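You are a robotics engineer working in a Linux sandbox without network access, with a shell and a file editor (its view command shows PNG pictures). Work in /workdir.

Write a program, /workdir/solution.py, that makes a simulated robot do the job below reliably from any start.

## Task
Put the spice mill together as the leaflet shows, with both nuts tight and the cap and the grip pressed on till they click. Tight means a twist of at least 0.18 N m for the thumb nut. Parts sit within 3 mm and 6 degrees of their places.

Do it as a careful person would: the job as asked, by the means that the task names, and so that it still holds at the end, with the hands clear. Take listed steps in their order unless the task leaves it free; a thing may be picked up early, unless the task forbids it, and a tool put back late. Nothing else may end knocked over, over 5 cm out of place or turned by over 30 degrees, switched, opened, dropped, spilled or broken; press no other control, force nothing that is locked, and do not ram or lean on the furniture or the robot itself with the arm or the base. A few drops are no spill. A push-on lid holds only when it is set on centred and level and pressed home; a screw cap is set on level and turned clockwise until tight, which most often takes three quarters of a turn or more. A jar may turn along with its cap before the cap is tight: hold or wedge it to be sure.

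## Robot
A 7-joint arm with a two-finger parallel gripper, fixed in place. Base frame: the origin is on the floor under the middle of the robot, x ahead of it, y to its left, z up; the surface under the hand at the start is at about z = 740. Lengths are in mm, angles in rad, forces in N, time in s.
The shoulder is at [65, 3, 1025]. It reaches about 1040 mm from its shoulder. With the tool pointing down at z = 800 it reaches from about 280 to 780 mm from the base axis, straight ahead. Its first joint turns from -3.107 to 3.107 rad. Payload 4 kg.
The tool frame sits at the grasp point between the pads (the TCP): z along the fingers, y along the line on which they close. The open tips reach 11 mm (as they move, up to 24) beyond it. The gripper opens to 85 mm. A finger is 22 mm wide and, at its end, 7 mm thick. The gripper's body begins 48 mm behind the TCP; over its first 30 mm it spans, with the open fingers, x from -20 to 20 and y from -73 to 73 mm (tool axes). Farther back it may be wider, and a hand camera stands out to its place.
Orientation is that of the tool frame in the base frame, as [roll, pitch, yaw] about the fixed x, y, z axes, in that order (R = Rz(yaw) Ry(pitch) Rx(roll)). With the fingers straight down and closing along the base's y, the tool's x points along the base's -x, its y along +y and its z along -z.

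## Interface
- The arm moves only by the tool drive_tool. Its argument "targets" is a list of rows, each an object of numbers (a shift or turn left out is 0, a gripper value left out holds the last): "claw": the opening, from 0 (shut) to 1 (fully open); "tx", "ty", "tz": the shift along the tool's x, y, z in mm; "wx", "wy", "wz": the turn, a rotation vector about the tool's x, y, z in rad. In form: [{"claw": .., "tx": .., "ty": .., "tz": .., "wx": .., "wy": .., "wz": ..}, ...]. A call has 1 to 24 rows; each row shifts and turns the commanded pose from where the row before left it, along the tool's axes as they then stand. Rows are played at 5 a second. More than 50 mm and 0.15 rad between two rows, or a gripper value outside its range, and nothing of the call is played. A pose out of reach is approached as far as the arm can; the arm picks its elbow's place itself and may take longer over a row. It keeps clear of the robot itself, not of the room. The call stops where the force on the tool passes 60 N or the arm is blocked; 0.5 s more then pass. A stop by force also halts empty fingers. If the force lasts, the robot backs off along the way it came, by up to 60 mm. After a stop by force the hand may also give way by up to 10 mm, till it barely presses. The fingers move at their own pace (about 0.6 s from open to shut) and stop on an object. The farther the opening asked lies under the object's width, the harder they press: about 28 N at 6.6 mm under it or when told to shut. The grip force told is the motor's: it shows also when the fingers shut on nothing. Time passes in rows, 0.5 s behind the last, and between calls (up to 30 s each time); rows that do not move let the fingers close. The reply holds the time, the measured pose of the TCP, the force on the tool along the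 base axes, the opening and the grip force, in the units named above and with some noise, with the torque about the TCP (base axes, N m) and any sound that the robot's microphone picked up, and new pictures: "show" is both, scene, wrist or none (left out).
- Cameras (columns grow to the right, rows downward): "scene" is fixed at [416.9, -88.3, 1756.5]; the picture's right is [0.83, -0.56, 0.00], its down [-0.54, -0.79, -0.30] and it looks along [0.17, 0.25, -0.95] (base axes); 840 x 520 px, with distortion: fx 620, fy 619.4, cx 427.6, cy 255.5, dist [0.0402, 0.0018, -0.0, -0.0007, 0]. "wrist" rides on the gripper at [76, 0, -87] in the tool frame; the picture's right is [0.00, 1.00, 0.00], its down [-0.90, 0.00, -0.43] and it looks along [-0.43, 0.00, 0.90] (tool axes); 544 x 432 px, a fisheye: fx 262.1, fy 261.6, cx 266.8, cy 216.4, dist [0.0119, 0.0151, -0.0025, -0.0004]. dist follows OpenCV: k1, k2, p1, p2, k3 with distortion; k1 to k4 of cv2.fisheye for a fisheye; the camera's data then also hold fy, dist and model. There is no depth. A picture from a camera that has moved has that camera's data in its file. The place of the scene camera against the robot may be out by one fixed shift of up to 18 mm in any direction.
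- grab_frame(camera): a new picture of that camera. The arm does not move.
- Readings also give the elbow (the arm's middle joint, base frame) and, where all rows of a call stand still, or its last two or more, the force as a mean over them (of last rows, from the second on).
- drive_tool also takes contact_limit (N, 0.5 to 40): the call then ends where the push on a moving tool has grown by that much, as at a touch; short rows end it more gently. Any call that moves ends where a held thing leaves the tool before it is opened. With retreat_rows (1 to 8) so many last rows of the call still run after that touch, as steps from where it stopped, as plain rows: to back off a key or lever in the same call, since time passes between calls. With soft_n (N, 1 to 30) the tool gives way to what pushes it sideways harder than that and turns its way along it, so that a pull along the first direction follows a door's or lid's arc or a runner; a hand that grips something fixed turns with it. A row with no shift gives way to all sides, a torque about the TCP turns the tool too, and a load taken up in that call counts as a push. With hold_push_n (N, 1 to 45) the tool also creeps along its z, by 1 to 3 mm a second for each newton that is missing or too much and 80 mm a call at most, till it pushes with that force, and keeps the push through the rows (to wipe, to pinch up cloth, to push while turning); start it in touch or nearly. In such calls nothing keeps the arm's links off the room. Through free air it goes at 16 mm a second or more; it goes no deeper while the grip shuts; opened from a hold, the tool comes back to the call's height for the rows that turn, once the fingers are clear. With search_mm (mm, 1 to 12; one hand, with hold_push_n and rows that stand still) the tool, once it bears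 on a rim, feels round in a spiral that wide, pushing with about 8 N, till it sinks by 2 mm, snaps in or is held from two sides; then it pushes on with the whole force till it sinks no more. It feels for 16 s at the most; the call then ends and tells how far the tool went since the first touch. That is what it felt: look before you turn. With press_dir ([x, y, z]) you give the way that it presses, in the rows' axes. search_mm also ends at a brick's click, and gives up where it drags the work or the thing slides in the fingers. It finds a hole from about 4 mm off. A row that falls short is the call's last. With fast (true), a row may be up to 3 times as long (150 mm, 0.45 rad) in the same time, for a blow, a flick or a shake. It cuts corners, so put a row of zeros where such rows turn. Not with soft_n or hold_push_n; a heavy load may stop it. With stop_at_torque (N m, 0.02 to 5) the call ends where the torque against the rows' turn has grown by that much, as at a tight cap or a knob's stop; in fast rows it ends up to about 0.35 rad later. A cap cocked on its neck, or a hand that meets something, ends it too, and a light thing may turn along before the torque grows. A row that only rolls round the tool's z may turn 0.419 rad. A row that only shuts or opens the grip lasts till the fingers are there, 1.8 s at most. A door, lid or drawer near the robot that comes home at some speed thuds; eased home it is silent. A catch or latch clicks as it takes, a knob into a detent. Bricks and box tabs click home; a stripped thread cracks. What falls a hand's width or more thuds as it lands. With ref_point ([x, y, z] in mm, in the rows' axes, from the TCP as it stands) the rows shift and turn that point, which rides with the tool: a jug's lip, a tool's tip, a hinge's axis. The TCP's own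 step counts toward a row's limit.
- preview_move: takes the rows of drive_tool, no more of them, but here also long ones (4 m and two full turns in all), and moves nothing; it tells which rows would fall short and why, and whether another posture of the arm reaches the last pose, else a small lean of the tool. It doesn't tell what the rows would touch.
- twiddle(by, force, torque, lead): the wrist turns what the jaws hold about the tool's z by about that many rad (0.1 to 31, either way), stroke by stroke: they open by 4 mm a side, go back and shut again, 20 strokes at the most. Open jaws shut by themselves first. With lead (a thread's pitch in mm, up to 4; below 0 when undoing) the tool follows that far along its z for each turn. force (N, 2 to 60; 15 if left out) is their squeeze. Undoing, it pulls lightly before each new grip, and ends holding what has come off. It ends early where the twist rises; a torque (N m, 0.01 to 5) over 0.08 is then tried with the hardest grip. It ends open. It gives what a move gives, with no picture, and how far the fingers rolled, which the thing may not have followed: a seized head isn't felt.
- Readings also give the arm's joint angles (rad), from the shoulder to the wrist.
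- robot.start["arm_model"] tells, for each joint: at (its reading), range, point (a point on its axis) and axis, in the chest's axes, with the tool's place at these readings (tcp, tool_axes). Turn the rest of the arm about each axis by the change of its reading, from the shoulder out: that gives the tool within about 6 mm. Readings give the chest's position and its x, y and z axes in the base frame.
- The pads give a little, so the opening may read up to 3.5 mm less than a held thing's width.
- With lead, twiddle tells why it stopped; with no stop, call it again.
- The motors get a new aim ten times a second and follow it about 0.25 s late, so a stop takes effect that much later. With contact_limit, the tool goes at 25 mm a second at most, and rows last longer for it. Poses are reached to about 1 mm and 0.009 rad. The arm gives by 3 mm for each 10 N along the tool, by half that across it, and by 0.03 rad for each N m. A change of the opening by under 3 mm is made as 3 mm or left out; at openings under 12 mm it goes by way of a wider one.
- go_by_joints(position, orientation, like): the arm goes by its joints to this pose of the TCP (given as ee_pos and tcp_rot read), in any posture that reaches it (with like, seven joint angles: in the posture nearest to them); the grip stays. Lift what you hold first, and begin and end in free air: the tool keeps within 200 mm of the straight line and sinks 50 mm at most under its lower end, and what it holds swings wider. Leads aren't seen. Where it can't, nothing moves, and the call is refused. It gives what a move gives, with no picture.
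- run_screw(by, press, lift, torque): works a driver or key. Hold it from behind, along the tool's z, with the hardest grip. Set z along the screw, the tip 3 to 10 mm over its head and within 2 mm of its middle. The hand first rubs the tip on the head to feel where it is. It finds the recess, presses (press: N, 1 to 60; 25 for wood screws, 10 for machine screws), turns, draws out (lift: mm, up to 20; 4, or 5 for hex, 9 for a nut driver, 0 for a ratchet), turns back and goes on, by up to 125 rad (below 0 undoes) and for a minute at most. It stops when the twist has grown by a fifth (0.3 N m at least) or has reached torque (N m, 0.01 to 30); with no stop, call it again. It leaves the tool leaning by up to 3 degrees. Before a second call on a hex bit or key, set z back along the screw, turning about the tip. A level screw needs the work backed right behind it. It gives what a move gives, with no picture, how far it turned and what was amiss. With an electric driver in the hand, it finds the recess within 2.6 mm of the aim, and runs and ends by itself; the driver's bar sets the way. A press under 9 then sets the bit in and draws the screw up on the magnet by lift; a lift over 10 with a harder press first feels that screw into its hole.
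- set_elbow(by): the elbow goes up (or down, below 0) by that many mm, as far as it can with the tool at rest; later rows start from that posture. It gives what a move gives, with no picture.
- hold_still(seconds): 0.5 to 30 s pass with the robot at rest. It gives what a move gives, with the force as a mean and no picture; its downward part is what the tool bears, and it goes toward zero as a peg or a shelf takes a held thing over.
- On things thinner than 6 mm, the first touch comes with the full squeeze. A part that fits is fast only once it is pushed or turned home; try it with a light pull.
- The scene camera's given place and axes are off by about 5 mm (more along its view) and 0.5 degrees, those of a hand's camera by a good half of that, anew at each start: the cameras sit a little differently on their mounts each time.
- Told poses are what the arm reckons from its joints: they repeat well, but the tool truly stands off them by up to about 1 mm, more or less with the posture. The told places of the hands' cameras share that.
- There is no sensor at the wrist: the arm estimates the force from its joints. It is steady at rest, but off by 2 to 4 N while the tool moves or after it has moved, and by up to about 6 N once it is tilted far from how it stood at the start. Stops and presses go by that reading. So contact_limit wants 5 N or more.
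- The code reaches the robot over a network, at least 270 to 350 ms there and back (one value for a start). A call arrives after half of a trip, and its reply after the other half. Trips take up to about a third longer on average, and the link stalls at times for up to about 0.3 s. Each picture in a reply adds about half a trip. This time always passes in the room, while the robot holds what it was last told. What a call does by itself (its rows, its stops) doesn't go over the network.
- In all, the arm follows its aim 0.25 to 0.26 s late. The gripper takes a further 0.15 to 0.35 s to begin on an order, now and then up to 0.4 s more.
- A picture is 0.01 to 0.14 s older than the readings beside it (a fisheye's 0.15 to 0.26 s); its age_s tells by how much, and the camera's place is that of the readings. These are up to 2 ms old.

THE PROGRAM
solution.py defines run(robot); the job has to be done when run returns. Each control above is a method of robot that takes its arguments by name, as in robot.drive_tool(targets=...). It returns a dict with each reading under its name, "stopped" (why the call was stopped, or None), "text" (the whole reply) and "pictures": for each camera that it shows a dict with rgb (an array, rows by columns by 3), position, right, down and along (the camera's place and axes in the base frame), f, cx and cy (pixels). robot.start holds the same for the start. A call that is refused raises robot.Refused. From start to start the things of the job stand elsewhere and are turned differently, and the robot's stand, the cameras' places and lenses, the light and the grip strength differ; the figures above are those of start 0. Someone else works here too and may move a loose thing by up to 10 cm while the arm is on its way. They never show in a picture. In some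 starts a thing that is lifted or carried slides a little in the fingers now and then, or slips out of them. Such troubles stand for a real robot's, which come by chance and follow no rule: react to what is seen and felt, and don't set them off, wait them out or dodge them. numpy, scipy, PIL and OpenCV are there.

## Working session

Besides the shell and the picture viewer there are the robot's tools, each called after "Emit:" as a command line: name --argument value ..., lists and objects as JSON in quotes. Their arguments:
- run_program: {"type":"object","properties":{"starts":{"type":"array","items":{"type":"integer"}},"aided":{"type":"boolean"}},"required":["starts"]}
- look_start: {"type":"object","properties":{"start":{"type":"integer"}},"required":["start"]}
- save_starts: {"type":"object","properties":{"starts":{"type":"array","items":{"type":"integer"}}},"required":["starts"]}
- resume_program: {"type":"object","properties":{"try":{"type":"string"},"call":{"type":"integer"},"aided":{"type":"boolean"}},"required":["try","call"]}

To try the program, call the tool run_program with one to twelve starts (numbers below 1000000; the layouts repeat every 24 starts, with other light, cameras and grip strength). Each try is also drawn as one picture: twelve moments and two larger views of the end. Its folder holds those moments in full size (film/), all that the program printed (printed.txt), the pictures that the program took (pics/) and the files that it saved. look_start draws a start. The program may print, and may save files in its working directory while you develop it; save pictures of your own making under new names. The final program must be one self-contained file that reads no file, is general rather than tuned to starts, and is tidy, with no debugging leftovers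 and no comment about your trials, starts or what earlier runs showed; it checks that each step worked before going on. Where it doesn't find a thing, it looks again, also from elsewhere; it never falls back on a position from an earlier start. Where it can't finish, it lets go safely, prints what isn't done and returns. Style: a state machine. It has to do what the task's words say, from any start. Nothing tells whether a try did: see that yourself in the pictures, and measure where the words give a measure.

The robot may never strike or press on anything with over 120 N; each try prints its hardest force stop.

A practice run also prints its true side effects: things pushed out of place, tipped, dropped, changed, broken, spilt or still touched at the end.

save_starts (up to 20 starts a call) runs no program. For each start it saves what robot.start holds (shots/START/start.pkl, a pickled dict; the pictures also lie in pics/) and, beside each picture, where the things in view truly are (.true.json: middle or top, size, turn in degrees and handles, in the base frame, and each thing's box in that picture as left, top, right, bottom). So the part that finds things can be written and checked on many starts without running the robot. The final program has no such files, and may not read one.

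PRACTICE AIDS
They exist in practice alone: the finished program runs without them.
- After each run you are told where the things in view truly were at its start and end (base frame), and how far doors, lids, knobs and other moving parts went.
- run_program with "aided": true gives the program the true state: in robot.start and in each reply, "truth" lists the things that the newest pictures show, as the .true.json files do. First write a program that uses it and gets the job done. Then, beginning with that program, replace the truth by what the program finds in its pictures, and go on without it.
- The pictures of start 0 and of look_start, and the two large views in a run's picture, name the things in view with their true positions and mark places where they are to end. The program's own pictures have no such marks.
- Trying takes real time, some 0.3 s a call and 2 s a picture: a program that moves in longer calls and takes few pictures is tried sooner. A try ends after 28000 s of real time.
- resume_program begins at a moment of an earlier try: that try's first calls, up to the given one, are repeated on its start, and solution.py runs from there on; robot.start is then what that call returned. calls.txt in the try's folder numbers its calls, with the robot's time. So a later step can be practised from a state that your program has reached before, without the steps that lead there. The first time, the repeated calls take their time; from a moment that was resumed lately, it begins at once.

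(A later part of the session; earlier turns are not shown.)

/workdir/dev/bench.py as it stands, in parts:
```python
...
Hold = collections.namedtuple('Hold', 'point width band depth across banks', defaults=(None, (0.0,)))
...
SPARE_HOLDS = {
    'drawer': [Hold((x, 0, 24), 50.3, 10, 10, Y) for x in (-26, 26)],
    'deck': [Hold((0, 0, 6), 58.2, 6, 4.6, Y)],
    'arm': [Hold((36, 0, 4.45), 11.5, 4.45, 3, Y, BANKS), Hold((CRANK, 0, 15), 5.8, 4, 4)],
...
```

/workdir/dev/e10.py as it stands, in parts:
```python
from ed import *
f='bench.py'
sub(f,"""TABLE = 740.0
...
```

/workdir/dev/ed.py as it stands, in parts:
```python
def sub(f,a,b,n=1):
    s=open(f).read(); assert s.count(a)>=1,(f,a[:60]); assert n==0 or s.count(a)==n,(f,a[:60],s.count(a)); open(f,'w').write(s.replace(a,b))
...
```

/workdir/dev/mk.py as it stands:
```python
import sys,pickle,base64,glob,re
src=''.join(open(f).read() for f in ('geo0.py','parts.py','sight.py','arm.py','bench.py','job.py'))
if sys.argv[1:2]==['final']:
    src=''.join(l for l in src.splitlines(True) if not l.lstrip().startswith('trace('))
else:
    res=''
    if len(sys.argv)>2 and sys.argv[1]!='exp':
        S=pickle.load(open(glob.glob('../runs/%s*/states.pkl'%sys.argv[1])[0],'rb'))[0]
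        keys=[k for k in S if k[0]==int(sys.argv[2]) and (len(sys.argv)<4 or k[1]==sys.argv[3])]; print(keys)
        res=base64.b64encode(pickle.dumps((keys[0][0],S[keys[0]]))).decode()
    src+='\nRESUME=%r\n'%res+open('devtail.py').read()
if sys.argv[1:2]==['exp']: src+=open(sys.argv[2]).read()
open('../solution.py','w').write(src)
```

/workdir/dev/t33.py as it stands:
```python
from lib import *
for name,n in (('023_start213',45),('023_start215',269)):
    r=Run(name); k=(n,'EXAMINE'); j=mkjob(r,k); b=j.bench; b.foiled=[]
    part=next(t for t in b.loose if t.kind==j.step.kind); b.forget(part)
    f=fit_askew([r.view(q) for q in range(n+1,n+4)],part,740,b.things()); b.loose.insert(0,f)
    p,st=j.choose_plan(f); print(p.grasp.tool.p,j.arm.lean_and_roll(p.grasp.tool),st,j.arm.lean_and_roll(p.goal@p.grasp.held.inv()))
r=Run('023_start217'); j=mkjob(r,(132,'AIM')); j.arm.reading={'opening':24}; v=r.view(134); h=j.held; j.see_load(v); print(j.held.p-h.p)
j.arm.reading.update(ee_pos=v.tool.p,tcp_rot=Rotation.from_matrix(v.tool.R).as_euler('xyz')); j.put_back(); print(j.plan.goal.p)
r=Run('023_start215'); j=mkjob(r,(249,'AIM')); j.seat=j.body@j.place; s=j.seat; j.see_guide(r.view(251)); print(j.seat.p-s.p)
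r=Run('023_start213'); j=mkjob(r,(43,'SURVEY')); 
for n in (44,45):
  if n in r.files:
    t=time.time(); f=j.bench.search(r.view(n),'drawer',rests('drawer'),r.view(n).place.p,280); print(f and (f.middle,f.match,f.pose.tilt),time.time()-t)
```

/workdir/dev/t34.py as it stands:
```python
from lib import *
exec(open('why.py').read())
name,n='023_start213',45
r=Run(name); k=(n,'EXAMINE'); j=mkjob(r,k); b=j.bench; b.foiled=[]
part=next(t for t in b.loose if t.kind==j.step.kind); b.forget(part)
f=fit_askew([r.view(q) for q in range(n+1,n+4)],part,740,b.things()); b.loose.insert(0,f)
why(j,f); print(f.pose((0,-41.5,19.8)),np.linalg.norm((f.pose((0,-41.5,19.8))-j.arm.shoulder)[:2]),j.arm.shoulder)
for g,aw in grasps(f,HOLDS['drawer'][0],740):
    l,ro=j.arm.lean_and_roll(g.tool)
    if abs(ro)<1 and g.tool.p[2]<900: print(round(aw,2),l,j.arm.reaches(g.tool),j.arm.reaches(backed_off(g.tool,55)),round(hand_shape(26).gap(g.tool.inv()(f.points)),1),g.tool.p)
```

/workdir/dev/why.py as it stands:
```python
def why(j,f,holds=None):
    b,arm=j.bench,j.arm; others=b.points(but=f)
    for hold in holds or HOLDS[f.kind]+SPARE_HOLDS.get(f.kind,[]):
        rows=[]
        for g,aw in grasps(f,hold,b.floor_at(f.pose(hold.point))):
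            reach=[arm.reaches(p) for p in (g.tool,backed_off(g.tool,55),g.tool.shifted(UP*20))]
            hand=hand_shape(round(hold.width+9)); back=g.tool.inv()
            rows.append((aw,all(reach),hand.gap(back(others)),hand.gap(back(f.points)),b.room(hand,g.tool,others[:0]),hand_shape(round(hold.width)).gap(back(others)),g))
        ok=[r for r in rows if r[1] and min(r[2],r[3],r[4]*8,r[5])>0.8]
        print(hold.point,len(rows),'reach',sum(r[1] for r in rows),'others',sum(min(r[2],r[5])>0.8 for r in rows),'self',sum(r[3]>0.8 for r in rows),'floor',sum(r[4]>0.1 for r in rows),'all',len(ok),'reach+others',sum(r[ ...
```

```bash
cd /workdir/dev; cat geo0.py | sed -n 1,300p
```

```text
import collections
import contextlib
import enum
import functools
import heapq
import itertools
import math
import re

import cv2
import numpy as np
from scipy.optimize import minimize
from scipy.spatial.transform import Rotation

UP = np.array([0.0, 0.0, 1.0])


# ---------------------------------------------------------------- geometry

def unit(v):
    v = np.asarray(v, float)
    return v / (np.linalg.norm(v, axis=-1, keepdims=True) + 1e-12)


def wrap(angle, period=2 * math.pi):
    return (angle + period / 2) % period - period / 2


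def turn(vector):
    return cv2.Rodrigues(np.asarray(vector, float))[0]


def turn_of(matrix):
    return Rotation.from_matrix(matrix).as_rotvec()


def heading(v):
    return math.atan2(v[1], v[0])


def level(angle):
    return np.array([math.cos(angle), math.sin(angle), 0.0])


def angle_between(a, b):
    return math.atan2(np.linalg.norm(np.cross(a, b)), np.dot(a, b))


def swing(a, b):
    """The shortest turn that takes direction a to direction b."""
    return turn(unit(np.cross(a, b)) * angle_between(a, b))


class Pose:
    """A rigid placement: axes R and origin p."""

    def __init__(self, p=(0, 0, 0), R=None):
        self.p = np.array(p, float)
        self.R = np.eye(3) if R is None else np.array(R, float)

    def __matmul__(self, other):
        return Pose(self.p + self.R @ other.p, self.R @ other.R)

    def __call__(self, points):
        return np.asarray(points, float) @ self.R.T + self.p

    def inv(self):
        return Pose(-self.R.T @ self.p, self.R.T)

    def shifted(self, by):
        return Pose(self.p + by, self.R)

    def turned(self, vector, about=None):
        about = self.p if about is None else about
        Q = turn(vector)
        return Pose(about + Q @ (self.p - about), Q @ self.R)

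    @property
    def yaw(self):
        return heading(self.R[:, 0])

    @property
    def tilt(self):
        return angle_between(self.R[:, 2], UP)


def upright(p, yaw=0.0):
    return Pose(p, turn(UP * yaw))


def square_up(matrix):
    u, _, vt = np.linalg.svd(matrix)
    return u @ vt


# ---------------------------------------------------------------- shapes

class Box:
    def __init__(self, xs, ys, zs, paint=None):
        self.lo, self.hi = np.array([xs, ys, zs], float).T
        self.paint = paint

    def inside(self, P, margin):
        return np.all((P > self.lo + margin) & (P < self.hi - margin), axis=-1)

    def creases(self, gap):
        points, tangents = [], []
        for a in range(3):
            b, c = (a + 1) % 3, (a + 2) % 3
            along = spread(self.lo[a], self.hi[a], gap)
            for vb in (self.lo[b], self.hi[b]):
                for vc in (self.lo[c], self.hi[c]):
                    P = np.zeros((len(along), 3))
                    P[:, a], P[:, b], P[:, c] = along, vb, vc
                    points.append(P)
                    tangents.append(np.tile(np.eye(3)[a], (len(along), 1)))
        return np.vstack(points), np.vstack(tangents)

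    def skin(self, gap):
        points, normals = [], []
        for a in range(3):
            b, c = (a + 1) % 3, (a + 2) % 3
            B, C = np.meshgrid(spread(self.lo[b], self.hi[b], gap), spread(self.lo[c], self.hi[c], gap))
            for value, sign in ((self.lo[a], -1), (self.hi[a], 1)):
                P = np.zeros((B.size, 3))
                P[:, a], P[:, b], P[:, c] = value, B.ravel(), C.ravel()
                points.append(P)
                normals.append(np.tile(sign * np.eye(3)[a], (B.size, 1)))
        return np.vstack(points), np.vstack(normals)

    def outline(self, eye, gap):
        return np.zeros((0, 3)), np.zeros((0, 3)), np.zeros((0, 3))


class Lathe:
    """A turned solid; the profile (radius, height) runs up its outer side."""

    def __init__(self, profile, paint=None, at=(0, 0, 0), axis=UP):
        self.profile = np.array(profile, float)
        self.paint = paint
        self.place = Pose(at, swing(UP, np.asarray(axis, float)))
        r, z = self.profile[:, 0].max(), self.profile[:, 1]
        corners = self.place([[-r, -r, z.min()], [r, r, z.max()]])
        self.lo, self.hi = corners.min(0), corners.max(0)

    def inside(self, P, margin):
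        Q = self.place.inv()(P)
        r, z = self.profile.T
        limit = np.interp(Q[..., 2], z + 1e-6 * np.arange(len(z)), r)
        return ((np.hypot(Q[..., 0], Q[..., 1]) < limit - margin)
                & (Q[..., 2] > z[0] + margin) & (Q[..., 2] < z[-1] - margin))

    def circle(self, r, z, gap):
        a = spread(0, 2 * math.pi * r, min(gap, max(0.5 * r, 1.0))) / r
        out = np.stack([np.cos(a), np.sin(a), 0 * a], 1)
        return self.place(out * r + UP * z), out @ self.place.R.T

    def creases(self, gap):
        rings = [self.circle(r, z, gap) for r, z in self.profile]
        return np.vstack([P for P, _ in rings]), np.cross(self.place.R[:, 2], np.vstack([N for _, N in rings]))

    def skin(self, gap):
        line = np.vstack([[0, self.profile[0, 1]], self.profile, [0, self.profile[-1, 1]]])
        points, normals = [], []
        for a, b in zip(line[:-1], line[1:]):
            length = np.linalg.norm(b - a)
            dr, dz = (b - a) / length
            for s in spread(0, length, gap):
                P, out = self.circle(a[0] + s * dr, a[1] + s * dz, gap)
                points.append(P)
                normals.append(out * dz - self.place.R[:, 2] * dr)
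        return np.vstack(points), np.vstack(normals)

    def outline(self, eye, gap):
        """Where the curved sides turn away from an eye: points, tangents and normals."""
        e = self.place.inv()(eye)
        rho, phi = math.hypot(e[0], e[1]), heading(e)
        rows = [np.zeros((0, 9))]
        for (r0, z0), (r1, z1) in zip(self.profile[:-1], self.profile[1:]):
            if z1 - z0 < 0.01:
                continue
            slope = (r1 - r0) / (z1 - z0)
            cos = (r0 + slope * (e[2] - z0)) / (rho + 1e-9)
            if abs(cos) >= 1:
                continue
            s = spread(0, z1 - z0, gap)[:, None]
            for side in (-1, 1):
                out = level(phi + side * math.acos(cos))
                along = out * slope + UP
                P = out * r0 + UP * z0 + s * along
                rows.append(np.hstack([P, np.tile(np.r_[unit(along), unit(out - slope * UP)], (len(P), 1))]))
        rows = np.vstack(rows)
        return self.place(rows[:, :3]), rows[:, 3:6] @ self.place.R.T, rows[:, 6:] @ self.place.R.T


def spread(lo, hi, gap):
    n = max(1, round(abs(hi - lo) / gap))
    return lo + (np.arange(n) + 0.5) * (hi - lo) / n


def rod(r, z0, z1, paint=None, x=0.0):
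    return Lathe([(r, z0), (r, z1)], paint, (x, 0, 0))


def slab(length, width, z0, z1, paint=None, x=0.0):
    return Box((x - length / 2, x + length / 2), (-width / 2, width / 2), (z0, z1), paint)


class Shape:
    """Solids added in order, where one with no paint is cut out, with the edges and faces that a camera sees."""

    def __init__(self, solids, gap=2.0):
        self.solids, self.gap, self.templates = solids, gap, {}
        self.lo = np.min([s.lo for s in solids if s.paint], 0)
        self.hi = np.max([s.hi for s in solids if s.paint], 0)
        self.middle = (self.lo + self.hi) / 2
        self.radius = np.linalg.norm(self.hi - self.lo) / 2
        P, T = (np.vstack(a) for a in zip(*(s.creases(gap) for s in solids)))
        U = unit(np.cross(T, [0.3, 0.5, 0.81]))
        a = spread(0, 2 * math.pi, 0.13)[:, None, None]
        filled = self.inside(P + 0.2 * (np.cos(a) * U + np.sin(a) * np.cross(T, U))).mean(0)
        keep = (filled > 0.05) & (filled < 0.95) & (abs(filled - 0.5) > 0.07)
        self.edge_points, self.edge_tangents = P[keep], T[keep]
        skins = [s.skin(1.5 * gap) for s in solids]
        P = np.vstack([P for P, _ in skins])
        N = np.vstack([N if s.paint else -N for s, (_, N) in zip(solids, skins)])
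        paints = np.concatenate([[s.paint or solids[0].paint] * len(P) for s, (P, _) in zip(solids, skins)])
        keep = self.inside(P - 0.2 * N) & ~self.inside(P + 0.2 * N)
        self.skin_points, self.skin_normals, self.skin_paints = P[keep], N[keep], paints[keep]

    def inside(self, P, margin=0.0):
        flat = P.reshape(-1, 3)
        result = np.zeros(len(flat), bool)
        near = np.flatnonzero(np.all((flat > self.lo + margin) & (flat < self.hi - margin), axis=1))
        if len(near):
            Q, hit = flat[near], np.zeros(len(near), bool)
            for s in self.solids:
                hit = hit | s.inside(Q, margin) if s.paint else hit & ~s.inside(Q, -margin)
            result[near] = hit
        return result.reshape(P.shape[:-1])

    def hides(self, P, eye, margin=0.25):
        """Which points lie behind this shape as seen from the eye."""
        ray = unit(eye - P) + 1e-9
        a, b = (self.lo - P) / ray, (self.hi - P) / ray
        first, last = np.maximum(np.minimum(a, b).max(1), 0.3), np.maximum(a, b).min(1)
        crossing = np.flatnonzero(last > first)
        hidden = np.zeros(len(P), bool)
        if len(crossing):
            first, last = first[crossing, None], last[crossing, None]
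            steps = int(np.clip((last - first).max() / 1.5, 8, 36))
            s = first + (last - first) * spread(0, 1, 1 / steps) ** 1.5
            hidden[crossing] = self.inside(P[crossing, None] + s[..., None] * ray[crossing, None], margin).any(1)
        return hidden

    def edges(self, eye):
        """Points and tangents of the edges that an eye sees."""
        P, T, N = (np.vstack(a) for a in zip(*(s.outline(eye, self.gap) for s in self.solids if s.paint)))
        keep = self.inside(P - 0.2 * N) & ~self.inside(P + 0.2 * N)
        P, T = np.vstack([self.edge_points, P[keep]]), np.vstack([self.edge_tangents, T[keep]])
        seen = ~self.hides(P, eye)
        return P[seen], T[seen]

    def faces(self, eye, most=150):
        """Surface points that an eye sees, with their paints."""
        facing = np.einsum('ij,ij->i', unit(eye - self.skin_points), self.skin_normals)
        index = np.flatnonzero(facing > 0.3)
        index = index[np.linspace(0, len(index) - 1, min(len(index), most)).astype(int)]
        index = index[~self.hides(self.skin_points[index], eye)]
        return self.skin_points[index], self.skin_paints[index]

    def template(self, eye):
        """A thinned-out copy of edges() and faces(), shared among nearby eyes."""
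        away = eye - self.middle
        key = tuple(np.round(unit(away) * 8).astype(int)) + (round(3 * math.log(np.linalg.norm(away))),)
        if key not in self.templates:
            P, T = self.edges(eye)
            index = np.linspace(0, len(P) - 1, min(len(P), 140)).astype(int)
            self.templates[key] = (P[index], T[index], *self.faces(eye, 70))
        return self.templates[key]


class Boxes:
    """A rough bulk made of boxes, given by their lowest and highest corners."""

    def __init__(self, lo, hi):
        self.lo, self.hi = np.atleast_2d(lo), np.atleast_2d(hi)
        self.corners = np.vstack([np.where(high, self.hi, self.lo) for high in itertools.product((0, 1), repeat=3)])

    def hides(self, P, eye, margin):
        ray = (P - eye)[:, None] + 1e-9
        a, b = (self.lo + margin - eye) / ray, (self.hi - margin - eye) / ray
        first, last = np.minimum(a, b).max(2), np.maximum(a, b).min(2)
        return ((first < last) & (first > 0) & (first < 1)).any(1)

    def gap(self, P, most=20.0):
        """The distance to the nearest of the points, if less than `most`."""
        P = P[np.all((P > self.lo.min(0) - most) & (P < self.hi.max(0) + most), axis=1), None]
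        outside = np.maximum(np.maximum(self.lo - P, P - self.hi), 0)
        return math.sqrt(np.einsum('ijk,ijk->ij', outside, outside).min(initial=most ** 2))
```

```bash
cd /workdir/dev; python t34.py 2>&1 | head -50
```

```text
(0, -41.5, 19.8) 100 reach 36 others 79 self 0 floor 92 all 0 reach+others 26 reach+self 0 | ups []
(-26, 0, 24) 0 reach 0 others 0 self 0 floor 0 all 0 reach+others 0 reach+self 0 | ups []
(26, 0, 24) 0 reach 0 others 0 self 0 floor 0 all 0 reach+others 0 reach+self 0 | ups []
[328.03 296.99 749.21] 400.19239081755484 [  59.9   -0.1 1024.8]
0.0 [-0. -0.  0.] True True 0.0 [326.88 295.76 765.73]
0.3 [-0. -0.  0.] True True 0.0 [326.88 295.76 768.73]
0.6 [-0. -0.  0.] True True 0.0 [326.87 295.76 771.73]
0.08 [-0.06  0.05  0.  ] True True 0.0 [327.34 296.27 766.53]
0.38 [-0.06  0.05  0.  ] True True 0.0 [327.33 296.27 769.53]
0.68 [-0.06  0.05  0.  ] True True 0.0 [327.33 296.27 772.53]
0.08 [ 0.06 -0.05  0.  ] True True 0.0 [326.46 295.29 766.53]
0.38 [ 0.06 -0.05  0.  ] True True 0.0 [326.46 295.3  769.53]
0.68 [ 0.06 -0.05  0.  ] True True 0.0 [326.45 295.3  772.53]
0.15 [-0.11  0.1   0.  ] True True 0.0 [327.77 296.74 767.1 ]
0.45 [-0.11  0.1   0.  ] True True 0.0 [327.76 296.75 770.1 ]
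0.75 [-0.11  0.1   0.  ] True True 0.0 [327.76 296.75 773.1 ]
0.15 [ 0.11 -0.1   0.  ] True True 0.0 [326.13 294.93 767.1 ]
0.45 [ 0.11 -0.1   0.  ] True True 0.0 [326.12 294.93 770.1 ]
0.75 [ 0.11 -0.1   0.  ] True True 0.0 [326.12 294.93 773.1 ]
0.22 [-0.16  0.15  0.  ] True True 0.0 [328.22 297.25 767.54]
0.52 [-0.16  0.15  0.  ] True True 0.0 [328.22 297.25 770.54]
0.82 [-0.16  0.15  0.  ] True True 0.0 [328.21 297.25 773.54]
0.22 [ 0.16 -0.15  0.  ] True True 0.0 [325.83 294.59 767.54]
0.52 [ 0.16 -0.15  0.  ] True True 0.0 [325.82 294.6  770.54]
0.82 [ 0.16 -0.15  0.  ] True True 0.0 [325.82 294.6  773.54]
0.3 [-0.22  0.2   0.  ] True True 0.0 [328.77 297.85 767.89]
0.6 [-0.22  0.2   0.  ] True True 0.0 [328.76 297.86 770.89]
0.3 [ 0.22 -0.2   0.  ] True True 0.1 [325.53 294.26 767.89]
0.6 [ 0.22 -0.2   0.  ] True True 0.0 [325.52 294.26 770.89]
0.4 [-0.3   0.27  0.  ] True True 0.0 [329.49 298.65 768.09]
0.7 [-0.3   0.27  0.  ] True True 0.0 [329.48 298.66 771.09]
0.4 [ 0.3  -0.27  0.  ] True True 0.2 [325.22 293.92 768.09]
0.7 [ 0.3  -0.27  0.  ] True True 0.0 [325.22 293.92 771.09]
1.0 [ 0.3  -0.27  0.  ] True True 0.0 [325.21 293.93 774.09]
0.55 [-0.41  0.37  0.  ] True True 0.0 [330.63 299.92 767.89]
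0.85 [-0.41  0.37  0.  ] True True 0.0 [330.63 299.92 770.89]
1.15 [-0.41  0.37  0.  ] True True 0.0 [330.62 299.93 773.89]
0.55 [ 0.41 -0.37  0.  ] False False 0.0 [324.6  293.24 767.89]
0.85 [ 0.41 -0.37  0.  ] False False 0.0 [324.6  293.24 770.89]
1.15 [ 0.41 -0.37  0.  ] False False 0.0 [324.59 293.24 773.89]
0.7 [-0.52  0.47  0.  ] True True 0.0 [331.82 301.24 767.1 ]
1.0 [-0.52  0.47  0.  ] True True 0.0 [331.82 301.25 770.1 ]
1.3 [-0.52  0.47  0.  ] True True 0.0 [331.82 301.25 773.1 ]
0.7 [ 0.52 -0.47  0.  ] False False 0.0 [323.4 291.9 767.1]
1.0 [ 0.52 -0.47  0.  ] False False 0.0 [323.39 291.9  770.1 ]
1.3 [ 0.52 -0.47  0.  ] False False 0.0 [323.39 291.9  773.1 ]
0.85 [-0.63  0.57  0.  ] True False 0.0 [332.69 302.2  765.73]
1.15 [-0.63  0.57  0.  ] True False 0.0 [332.69 302.2  768.73]
0.85 [ 0.63 -0.57  0.  ] False False 0.0 [322.41 290.79 765.73]
1.15 [ 0.63 -0.57  0.  ] False False 0.0 [322.4  290.8  768.73]
```

```bash
cd /workdir/dev; cat ed.py; python - <<'E'
from ed import *
sub('bench.py',"""    'drawer': [Hold((x, 0, 24), 50.3, 10, 10, Y) for x in (-26, 26)],
""","""    'drawer': [hold for side in (-1, 1) for hold in (Hold((26 * side, 0, 24), 50.3, 10, 10, Y),
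                                                     Hold((48.5 * side, 0, 26), 4.7, 8, 10, X))],
""")
E
python t33.py 2>&1 | tail -20; cat sight.py | sed -n 1,430p
```

```text
def sub(f,a,b,n=1):
    s=open(f).read(); assert s.count(a)>=1,(f,a[:60]); assert n==0 or s.count(a)==n,(f,a[:60],s.count(a)); open(f,'w').write(s.replace(a,b))
def between(f,a,b,new):
    s=open(f).read(); i=s.index(a); j=s.index(b,i); open(f,'w').write(s[:i]+new+s[j:])
[312.88 352.72 792.63] (array([-0., -0.,  0.]), -0.11160365938413186) True (array([-0.5 ,  0.11,  0.  ]), -0.024129903247142703)
[572.31 -64.37 943.62] (array([-0.17,  0.14,  0.  ]), 1.0602581614667486) False (array([ 0.  , -0.27,  0.  ]), 0.15747943816652565)
[-0.33  0.55 -7.02]
[452.07 249.31 740.01]
[2.1  0.21 0.  ]
(array([348.3 , 310.47, 770.61]), np.float64(0.3606480468686436), 0.00019080228608352163) 9.696354866027832
(array([348.76, 316.87, 770.39]), np.float64(0.47157664867750104), 0.00010364477273200323) 9.00459623336792


# ---------------------------------------------------------------- pictures

BORDER = 100


def sample(image, uv):
    flat = uv.reshape(-1, 2).astype(np.float32)
    padded = np.resize(flat, (-(-len(flat) // 1024), 1024, 2))
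    values = cv2.remap(image, padded, None, cv2.INTER_LINEAR, borderMode=cv2.BORDER_REPLICATE)
    return values.reshape(-1, *image.shape[2:])[:len(flat)].reshape(*uv.shape[:-1], *image.shape[2:])


def ramp(x, zero, one):
    return np.clip((x - zero) / (one - zero), 0, 1)


def paint_maps(rgb):
    """For each paint, how much each pixel looks like it; the grey table sets white."""
    pixels = rgb[::3, ::3].reshape(-1, 3)
    grey = pixels[(np.ptp(pixels, axis=1) < 0.42 * pixels.mean(1)) & (pixels.mean(1) > 90) & (pixels.max(1) < 250)]
    white = np.median(grey, 0) if len(grey) > 200 else np.full(3, 190.0)
    even = rgb * (white.mean() / white).astype(np.float32) + 8
    red, blue = np.log(even[..., 0] / even[..., 1]), np.log(even[..., 2] / even[..., 1])
    light = (even.max(2) - 8) / max(float(white.mean()), 150.0)
    plain = ramp(abs(red), 0.3, 0.15) * ramp(abs(blue), 0.25, 0.12)
    return {
        'black': ramp(abs(red), 0.35, 0.2) * ramp(abs(blue - 0.05), 0.35, 0.2) * ramp(light, 0.7, 0.45),
        'white': plain * ramp(light, 0.4, 0.7),
        'steel': np.maximum(plain * ramp(light, 0.1, 0.3), 0.4),
        'blue': ramp(red, -0.05, -0.18) * ramp(blue, 0.1, 0.2),
        'teal': ramp(red, -0.12, -0.28) * ramp(abs(blue), 0.22, 0.12),
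        'brass': ramp(blue, -0.3, -0.6) * ramp(red, 0.75, 0.5),
        'brown': ramp(red, 0.22, 0.38) * ramp(red, 1.3, 0.9) * ramp(blue, 0.1, -0.1) * ramp(blue, -0.95, -0.7),
        'red': ramp(red, 0.45, 0.8) * ramp(blue, -0.35, -0.2),
        'wood': np.maximum(ramp(red, 0.45, 0.3) * ramp(blue, -0.1, -0.2) * ramp(blue, -0.85, -0.6),
                           0.7 * ramp(light, 0.55, 0.4) * ramp(blue, -0.3, -0.5)) * ramp(red, -0.03, 0.05),
    }


def edge_maps(rgb):
    """For eight directions, how clear an edge facing that way runs within a pixel of each pixel."""
    gx, gy = (cv2.Sobel(rgb, cv2.CV_32F, *d, scale=1 / 8) for d in ((1, 0), (0, 1)))
    xx, yy, xy = (gx * gx).sum(2), (gy * gy).sum(2), (gx * gy).sum(2)
    facing = 0.5 * np.arctan2(2 * xy, xx - yy)
    slope = np.sqrt(xx + yy)
    rows, columns = np.indices(slope.shape, np.float32)
    beside = [cv2.remap(slope, columns + k * np.cos(facing), rows + k * np.sin(facing), cv2.INTER_LINEAR)
              for k in (-1, 1)]
    clear = ramp(slope / (rgb.mean(2) + 40), 0.025, 0.11) * (slope >= np.maximum(*beside))
    maps = [(clear * np.cos(facing - k * math.pi / 8) ** 12).astype(np.float32) for k in range(8)]
    return np.stack([0.75 * cv2.dilate(m, np.ones((3, 3))) + 0.25 * m for m in maps])


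class View:
    """A picture with its camera. `mount` corrects the camera's told place; `hand` is what the hand hides."""

    def __init__(self, picture, mount=None):
        self.told = Pose(picture['position'],
                         square_up(np.array([picture['right'], picture['down'], picture['along']], float).T))
        self.place = self.told @ (mount or Pose())
        self.focal = np.array([picture['f'], picture.get('fy', picture['f'])])
        self.centre = np.array([picture['cx'], picture['cy']])
        self.dist = np.array(picture['dist'], float)
        self.fisheye = picture['model'] == 'fisheye'
        self.rgb = cv2.GaussianBlur(picture['rgb'].astype(np.float32), (0, 0), 0.6)
        self.tool, self.hand = None, None
        self.levels = {}

    def pixels(self, P):
        x, y, z = np.moveaxis(self.place.inv()(P), -1, 0)
        if self.fisheye:
            r = np.hypot(x, y) + 1e-9
            t = np.arctan2(r, z)
            k, t2 = self.dist, np.minimum(t * t, 2.0)
            gain = t * (1 + t2 * (k[0] + t2 * (k[1] + t2 * (k[2] + t2 * k[3])))) / r
            a, b = x * gain, y * gain
        else:
            k1, k2, p1, p2, k3 = self.dist
            x, y = x / z, y / z
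            r2 = x * x + y * y
            gain = 1 + r2 * (k1 + r2 * (k2 + r2 * k3))
            a = x * gain + 2 * p1 * x * y + p2 * (r2 + 2 * x * x)
            b = y * gain + p1 * (r2 + 2 * y * y) + 2 * p2 * x * y
        return np.stack([a, b], -1) * self.focal + self.centre

    def shows(self, P, others=()):
        """Which points are in the picture and not behind the hand or the other things."""
        uv = self.pixels(P)
        seen = np.all((uv > 5) & (uv < np.array(self.rgb.shape[1::-1]) - 5), axis=1)
        if self.fisheye:
            seen &= np.linalg.norm(uv - self.centre, axis=1) < 265
        hiders = [(t.shape, t.pose, 0.0) for t in others] + ([(self.hand, self.tool, -1.2)] if self.hand else [])
        for bulk, pose, margin in hiders:
            back = pose.inv()
            seen[seen] = ~bulk.hides(back(P[seen]), back(self.place.p), margin)
        return seen

    def across(self, P, T):
        """Pixels of edge points, and the edges' normals in the picture."""
        uv = self.pixels(P)
        along = unit(self.pixels(P + 0.1 * T) - uv)
        return uv, np.stack([-along[:, 1], along[:, 0]], 1)

    def find_edges(self, uv, normal, reach):
        """The offset along each normal to the best edge within reach, and how clear that edge is."""
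        step = 0.5
        s = np.arange(-reach - 1, reach + 1.01, step)
        tangent = np.stack([normal[:, 1], -normal[:, 0]], 1)
        line = uv[:, None] + s[:, None] * normal[:, None]
        colour = sum(sample(self.rgb, line + k * tangent[:, None]) for k in (-1, 0, 1)) / 3
        slope = np.linalg.norm(colour[:, 2:] - colour[:, :-2], axis=2)
        s = s[1:-1]
        clear = slope / (colour[:, 1:-1].mean(2) + 40)
        peak = (slope[:, 1:-1] >= slope[:, :-2]) & (slope[:, 1:-1] > slope[:, 2:])
        merit = peak * np.minimum(clear[:, 1:-1], 0.25) * np.exp(-0.5 * (s[1:-1] / (0.7 * reach)) ** 2)
        rows, best = np.arange(len(uv)), merit.argmax(1) + 1
        a, b, c = (slope[rows, best + k] for k in (-1, 0, 1))
        offset = s[best] + step * np.clip(0.5 * (a - c) / (a - 2 * b + c - 1e-9), -0.5, 0.5)
        return offset, ramp(clear[rows, best], 0.025, 0.125) * (merit.max(1) > 0)

    def paints(self):
        return paint_maps(self.rgb)

    def maps(self, shrink):
        """The eight edge maps and then the paint maps, of the picture made smaller by `shrink`."""
        if shrink not in self.levels:
            def small(image):
                return cv2.resize(image, None, fx=1 / shrink, fy=1 / shrink, interpolation=cv2.INTER_AREA)
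            maps = np.concatenate([edge_maps(small(self.rgb)), [small(m) for m in self.paints.values()]])
            self.levels[shrink] = np.pad(maps.astype(np.float32), ((0, 0), (BORDER, BORDER), (BORDER, BORDER)))
        return self.levels[shrink]

    def scale(self, p):
        """Pixels to the millimetre at a point."""
        return self.focal[0] / np.linalg.norm(p - self.place.p)


# ---------------------------------------------------------------- fitting shapes to pictures

def seen_edges(view, thing, others):
    P, T = thing.shape.edges(thing.pose.inv()(view.place.p))
    seen = view.shows(thing.pose(P), others)
    return P[seen], T[seen]


def share_shown(view, thing, others):
    """How much of a thing the hand, the other things and the picture's frame leave in view."""
    faces = thing.shape.template(thing.pose.inv()(view.place.p))[2]
    return view.shows(thing.pose(faces), others).mean() if len(faces) else 0.0


def misfit(view, pose, P, T, reach):
    """For edge points: their places, pixels moved per millimetre, offsets to the picture's edges, weights."""
    W = pose(P)
    uv, normal = view.across(W, T @ pose.R.T)
    offset, clear = view.find_edges(uv, normal, reach)
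    gain = np.stack([np.einsum('ij,ij->i', view.pixels(W + 0.01 * e) - uv, normal) / 0.01 for e in np.eye(3)], 1)
    return W, gain, offset, 0.6 * clear / (1 + (offset / (0.3 * reach)) ** 2) ** 2


def paint_match(view, thing, others):
    """How well a picture shows a thing's paints where its faces should be, from 0 to 1."""
    F, paints = thing.shape.faces(thing.pose.inv()(view.place.p))
    seen = view.shows(thing.pose(F), others)
    if not seen.any():
        return 0.0
    uv, paints = view.pixels(thing.pose(F[seen])), paints[seen]
    likeness = [sample(view.paints[p], uv[paints == p]) for p in set(paints)]
    worst = min([a.mean() for a in likeness if len(a) >= 4], default=1.0)
    return float(ramp(np.concatenate(likeness).mean(), 0.1, 0.65) * ramp(worst, -0.2, 0.25))


def rate(view, thing, others=()):
    """How well a picture bears out a thing's pose, from 0 to 1, mainly by its edges."""
    P, T = seen_edges(view, thing, others)
    if len(P) < 20:
        return 0.0
    uv, normal = view.across(thing.pose(P), T @ thing.pose.R.T)
    offset, clear = view.find_edges(uv, normal, 2)
    edges = np.mean(np.sqrt(clear) * np.exp(-0.5 * (offset / 0.7) ** 2))
    return float(edges * (0.7 + 0.3 * paint_match(view, thing, others)))


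def fit(views, thing, slack, others=(), reaches=(5, 3, 2, 2), axes=np.eye(3), pivot=None, prior=None):
    """Slide a thing onto the pictures' edges.

    `slack` tells how far it may stray from `prior`: three shifts and three turns about `pivot`, along `axes`.
    """
    prior = prior or thing.pose
    anchor = thing.shape.middle if pivot is None else prior.inv()(pivot)
    basis = np.kron(np.eye(2), axes)
    stiffness = basis @ np.diag(1 / np.square(slack)) @ basis.T
    pose, edges = thing.pose, None
    for k, reach in enumerate(reaches):
        if k % 2 == 0:
            edges = [seen_edges(view, thing.at(pose), others) for view in views]
        for _ in range(2):
            H = stiffness.copy()
            g = -stiffness @ np.r_[pose(anchor) - prior(anchor), turn_of(pose.R @ prior.R.T)]
            for view, (P, T) in zip(views, edges):
                if len(P):
                    W, gain, offset, weight = misfit(view, pose, P, T, reach)
                    J = np.c_[gain, np.cross(W - pose(anchor), gain)]
                    H += J.T @ (J * weight[:, None])
                    g += J.T @ (weight * offset)
            x = np.linalg.solve(H, g)
            pose = pose.turned(x[3:], pose(anchor)).shifted(x[:3])
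    found = thing.at(pose)
    found.match = float(np.mean([rate(view, found, others) for view in views]))
    return found


def fit_mount(views, thing, others):
    """Fit the wrist camera's true place on its mount together with a thing that the views show from all sides."""
    stiffness = 1 / np.square([3, 3, 5, 0.008, 0.008, 0.008, 20, 20, 0.01, 0.0001, 0.0001, 0.5])
    mount, pose, guesses = Pose(), thing.pose, []
    for view in views:
        view.place = view.told
        seeds = [slide(view, thing.at(pose.shifted(view.told.R[:, 2] * d)), 9)[1] for d in (-9, -4.5, 0, 4.5, 9)]
        fits = [fit([view], seed, (3, 3, 3, 0.005, 0.005, 0.03), others) for seed in seeds]
        guesses.append(max(fits, key=lambda t: t.match))
    for number, reach in enumerate((4, 4, 3, 3, 2, 2)):
        H = np.diag(stiffness)
        g = -stiffness * np.r_[mount.p, turn_of(mount.R), pose.p - thing.pose.p, turn_of(pose.R @ thing.pose.R.T)]
        for view, guess in zip(views, guesses):
            P, T = seen_edges(view, thing.at(pose), others)
            W, gain, offset, weight = misfit(view, pose, P, T, reach)
            if number == 0:
                offset, weight = np.sum(gain * (guess.pose(P) - W), axis=1), np.full(len(P), guess.match ** 4)
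            own = gain @ view.place.R
            J = np.c_[-own, -np.cross(view.place.inv()(W), own), gain, np.cross(W - pose.p, gain)]
            H += J.T @ (J * weight[:, None]) / 4
            g += J.T @ (weight * offset) / 4
        x = np.linalg.solve(H, g)
        mount, pose = mount @ Pose(x[:3], turn(x[3:6])), pose.turned(x[9:]).shifted(x[6:9])
        for view in views:
            view.place = view.told @ mount
    return mount, Thing(thing.kind, pose, np.mean([rate(view, thing.at(pose), others) for view in views]))


def fit_outline(view, tray):
    """Slide a tray to where its paint ends along its rim, whose many close edges would mislead a fit by edges."""
    paint, size = view.paints[tray.shape.skin_paints[0]], tray.shape.hi
    sides = [(level(k * math.pi / 2), along) for k in range(4) for along in spread(-0.9, 0.9, 0.03)]
    outward = np.array([out for out, _ in sides])
    rim = size * np.array([out + along * np.cross(UP, out) + UP for out, along in sides])

    def moved(x):
        return upright(tray.pose.p + (x[0], x[1], 0), tray.pose.yaw + x[2] / size[1])

    def mismatch(x):
        inner, outer = (moved(x)(rim + by * outward) for by in (-2, 2))
        contrast = sample(paint, view.pixels(inner)) - sample(paint, view.pixels(outer))
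        return -np.mean(contrast * view.shows(outer))

    best = minimize(mismatch, np.zeros(3), method='Nelder-Mead',
                    options={'initial_simplex': 4 * np.eye(4, 3), 'xatol': 0.1, 'fatol': 1e-3})
    return Thing(tray.kind, moved(best.x), -best.fun)


def faces_right_way(views, body):
    """Whether the body's front is where its pose says: the label there is yellower than the wood beside it."""
    def yellowness(view, P):
        red, green, blue = sample(view.rgb, view.pixels(P)).T
        return np.median((green - blue) / (red - blue + 12))

    def evidence(pose):
        label, wood = (pose([(side * x, -29.5, z) for side in (-1, 1) for x in xs for z in (56, 58, 60, 62)])
                       for xs in (range(1, 31, 2), range(42, 72, 2)))
        total = 0.0
        for view in views:
            facing = unit(label.mean(0) - view.place.p) @ pose.R[:, 1]
            seen = [P[view.shows(P)] for P in (label, wood)]
            if facing > 0.1 and all(map(len, seen)):
                total += facing * (yellowness(view, seen[0]) - yellowness(view, seen[1]) - 0.14)
        return total

    return evidence(body.pose) > evidence(body.pose.turned(UP * math.pi))


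def shrink_for(view, thing):
    return next((s for s in (1, 1.5, 2, 3, 4) if thing.shape.radius * view.scale(thing.middle) / s < 30), 6)


def scores(view, thing, shrink, n):
    """How well a thing suits the picture, made smaller by `shrink`, at each shift by up to n pixels."""
    P, T, F, paints = thing.shape.template(thing.pose.inv()(view.place.p))
    uv, normal = view.across(thing.pose(P), T @ thing.pose.R.T)
    layers = np.r_[np.round(np.arctan2(normal[:, 1], normal[:, 0]) * 8 / math.pi).astype(int) % 8,
                   [8 + list(view.paints).index(p) for p in paints]].astype(int)
    weights = np.r_[np.full(len(P), 0.6 / len(P)), np.full(len(F), 0.4 / max(len(F), 1))]
    uv = np.round((np.vstack([uv, view.pixels(thing.pose(F))]) + 0.5) / shrink - 0.5).astype(int)
    windows = np.lib.stride_tricks.sliding_window_view(view.maps(shrink), (2 * n + 1, 2 * n + 1), axis=(1, 2))
    columns, rows = (np.clip(uv[:, k] + BORDER - n, 0, windows.shape[2 - k] - 1) for k in (0, 1))
    return np.tensordot(weights.astype(np.float32), windows[layers, rows, columns], 1)


def slide(view, thing, span):
    """Shift a thing by up to `span` over the table to where it suits the picture best: (score, thing)."""
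    shrink = shrink_for(view, thing)
    gain = (view.pixels(thing.middle + np.eye(3)[:2]) - view.pixels(thing.middle)).T / shrink
    n = min(int(span * np.abs(gain).max()) + 1, BORDER // 2 - 1)
    score = scores(view, thing, shrink, n)
    row, column = np.unravel_index(score.argmax(), score.shape)
    shift = np.r_[np.linalg.solve(gain, [column - n, row - n]), 0]
    return float(score.max()), thing.at(thing.pose.shifted(shift))


CUBE = np.array(list(itertools.product(np.linspace(-1, 1, 15), repeat=3)))


def float_about(views, thing, span, floor, blur=1):
    """Shift a thing by up to `span` any way above the floor to where it suits all pictures best: (score, thing)."""
    shifts, total = CUBE * span, 0.0
    shifts[:, 2] = np.maximum(shifts[:, 2], floor - thing.pose(thing.shape.edge_points)[:, 2].min())
    for view in views:
        shrink = shrink_for(view, thing) * blur
        moves = shifts @ (view.pixels(thing.middle + np.eye(3)) - view.pixels(thing.middle)) / shrink
        n = min(int(np.abs(moves).max()) + 1, BORDER // 2 - 1)
        total = total + sample(scores(view, thing, shrink, n), moves + n)
    return float(total.max()) / len(views), thing.at(thing.pose.shifted(shifts[total.argmax()]))


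def headings(view, thing, around=math.pi):
    """The thing turned about the vertical in steps that its template can tell apart."""
    flat = abs(thing.pose.R[2, 2]) > 0.99
    repeats = REPEATS.get(thing.kind, 0) if flat else 1
    if repeats == 0:
        return [thing]
    step = 3.0 * shrink_for(view, thing) / (thing.shape.radius * view.scale(thing.middle))
    limit = min(around, math.pi / repeats)
    return [thing.at(thing.pose.turned(UP * a, thing.middle)) for a in spread(-limit, limit, min(step, 0.25))]


def climb(best, beside, refit, merit=lambda thing: thing.match, margin=0.0):
    """Fit anew from poses beside the best fit for as long as that betters it, since close edges trap a fit."""
    for _ in range(4):
        trial = max(map(refit, beside(best)), key=merit)
        gain = merit(trial) - merit(best)
        if gain > margin:
            best = trial
        if gain < margin + 0.02:
            break
    return best


RESTING = (20, 20, 0.3, 0.001, 0.001, 0.5)


def spot(view, seeds, span, others=(), keep=3):
    """The best fits, best first, of things that rest within `span` of the seeds."""
    scored = sorted((slide(view, seed, span) for seed in seeds), key=lambda s: -s[0])
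    chosen = []
    for _, thing in scored:
        if len(chosen) < keep and not any(np.linalg.norm(thing.middle - t.middle) < 0.4 * thing.shape.radius
                                          and np.linalg.norm(turn_of(thing.pose.R @ t.pose.R.T)) < 0.2 for t in chosen):
            chosen.append(thing)
    fits = [fit([view], t, RESTING, others, (2 * shrink_for(view, t) + 1, 3, 2, 2)) for t in chosen]
    best = max(fits, key=lambda t: t.match, default=None)
    if best and 0.25 < best.match < 0.75:
        nudge = 1.8 * shrink_for(view, best) / view.scale(best.middle)
        spins = [k * nudge / best.shape.radius for k in (-4, -2.5, -1, 1, 2.5, 4)] * (best.kind in REPEATS)

        def beside(thing):
            return ([thing.pose.shifted(nudge * level(thing.pose.yaw + k * math.pi / 2)) for k in range(4)]
                    + [thing.pose.turned(UP * a, thing.middle) for a in spins])

        fits.append(climb(best, beside, lambda pose: fit([view], best.at(pose), RESTING, others, (4, 2, 2))))
    return sorted(fits, key=lambda t: -t.match)


def likeliest(views, fits, others):
    """Of fits that rest in different ways, the one that accounts for the most edges; upright is favoured."""
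    def evidence(thing):
        length = sum(len(seen_edges(view, thing, others)[0]) for view in views)
        favour = 1.25 if thing.pose.tilt < 0.1 else 1 + 0.08 * thing.pose.R[2, 2]
        return (thing.match - 0.25) * length ** 0.75 * favour

    return max(fits, key=evidence, default=None)


def unlike(scored, most):
    """The best of (score, thing) pairs, leaving out those that are turned and placed much like a better one."""
    kept = {}
    for score, thing in sorted(scored, key=lambda pair: -pair[0]):
        lengthwise = thing.pose.R[:, 0] * (REPEATS.get(thing.kind) in (1, 2))
        key = np.r_[thing.pose.R[:, 2], lengthwise, thing.middle / (1.5 * thing.shape.radius)]
        if len(kept) < most and all(np.linalg.norm(key - other) > 0.3 for other in kept):
            kept[tuple(key)] = score, thing
    return [thing for _, thing in kept.values()]


def fit_askew(views, rough, floor, others):
    """The best fit of a thing that may lie any way round, raised or tilted on something, near a rough sighting."""
    def turned(R):
        return rough.at(Pose(rough.middle - R @ rough.shape.middle, R))

    def rocked(thing, angle):
        return [thing.at(thing.pose.turned(a * axis, thing.middle)) for axis in np.eye(3) for a in (-angle, angle)]

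    def refit(thing):
        return fit(views, thing, (5, 5, 5, 0.15, 0.15, 0.15), others, (6, 4, 3, 2))

    turns = [turn(UP * yaw) @ R for R in rests(rough.kind) for yaw in spread(0, 2 * math.pi, 0.2)]
    turns += list(Rotation.random(900 if rough.kind in REPEATS else 250, random_state=0).as_matrix())
    span, near = 16 + 0.15 * rough.shape.radius, 3 + 0.1 * rough.shape.radius
    pool = unlike([float_about(views, turned(R), span, floor, 2) for R in turns], 30)
    for angle, most in ((0.22, 20), (0.15, 14), (0.08, 10)):
        pool += [t for thing in pool for t in rocked(thing, angle)]
        pool = unlike([float_about(views, thing, near, floor) for thing in pool], most)
    fits = [refit(thing) for thing in [rough] + pool]
    best = likeliest(views, fits, others)
    flips = [best.pose.turned(math.pi * axis, best.pose(best.shape.skin_points.mean(0))) for axis in best.pose.R.T]
    fits += [refit(float_about(views, best.at(pose), near, floor)[1]) for pose in flips]
    return climb(likeliest(views, fits, others), lambda t: rocked(t, min(5 / t.shape.radius, 0.25)), refit)


def square_heading(view, centre):
    """How a small level square, seen from straight above, is turned; up to a quarter turn."""
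    x, y = np.meshgrid(*[np.arange(-7, 7.1, 0.25)] * 2)
    patch = sample(view.rgb.mean(2), view.pixels(centre + np.stack([x, y, 0 * x], -1)))
    gy, gx = np.gradient(patch)
    weight = np.hypot(gx, gy) * ramp(np.hypot(x, y), 6.0, 4.8)
    return np.angle(np.sum(weight * np.exp(4j * np.arctan2(gy, gx)))) / 4
```

```bash
cd /workdir/dev; python mk.py exp drop.py; python -m py_compile ../solution.py && echo ok; cat tr.sh
```

```text
ok
#!/bin/bash
# tr.sh run [from-pattern] : compact trace
f=$(ls -d ../runs/$1* | head -1)/trace.txt
sed -n "/${2:-LOCATE body}/,\$p" $f | grep -v -E "${X:-== (PICK|AIM|INSERT|FASTEN|CHECK|SET_DOWN)}" | sed -E 's/stopped in row [0-9]+: the force on the tool changed by as much as was asked.*/TOUCH/; s/. stopped in row 3: it sank and bears again, or is held from two sides; the commanded pose is now the measured one/SANK/; s/the tool went since the first touch://; s/  +/ /g; s/\[ /[/g' | cut -c1-${W:-260}
```

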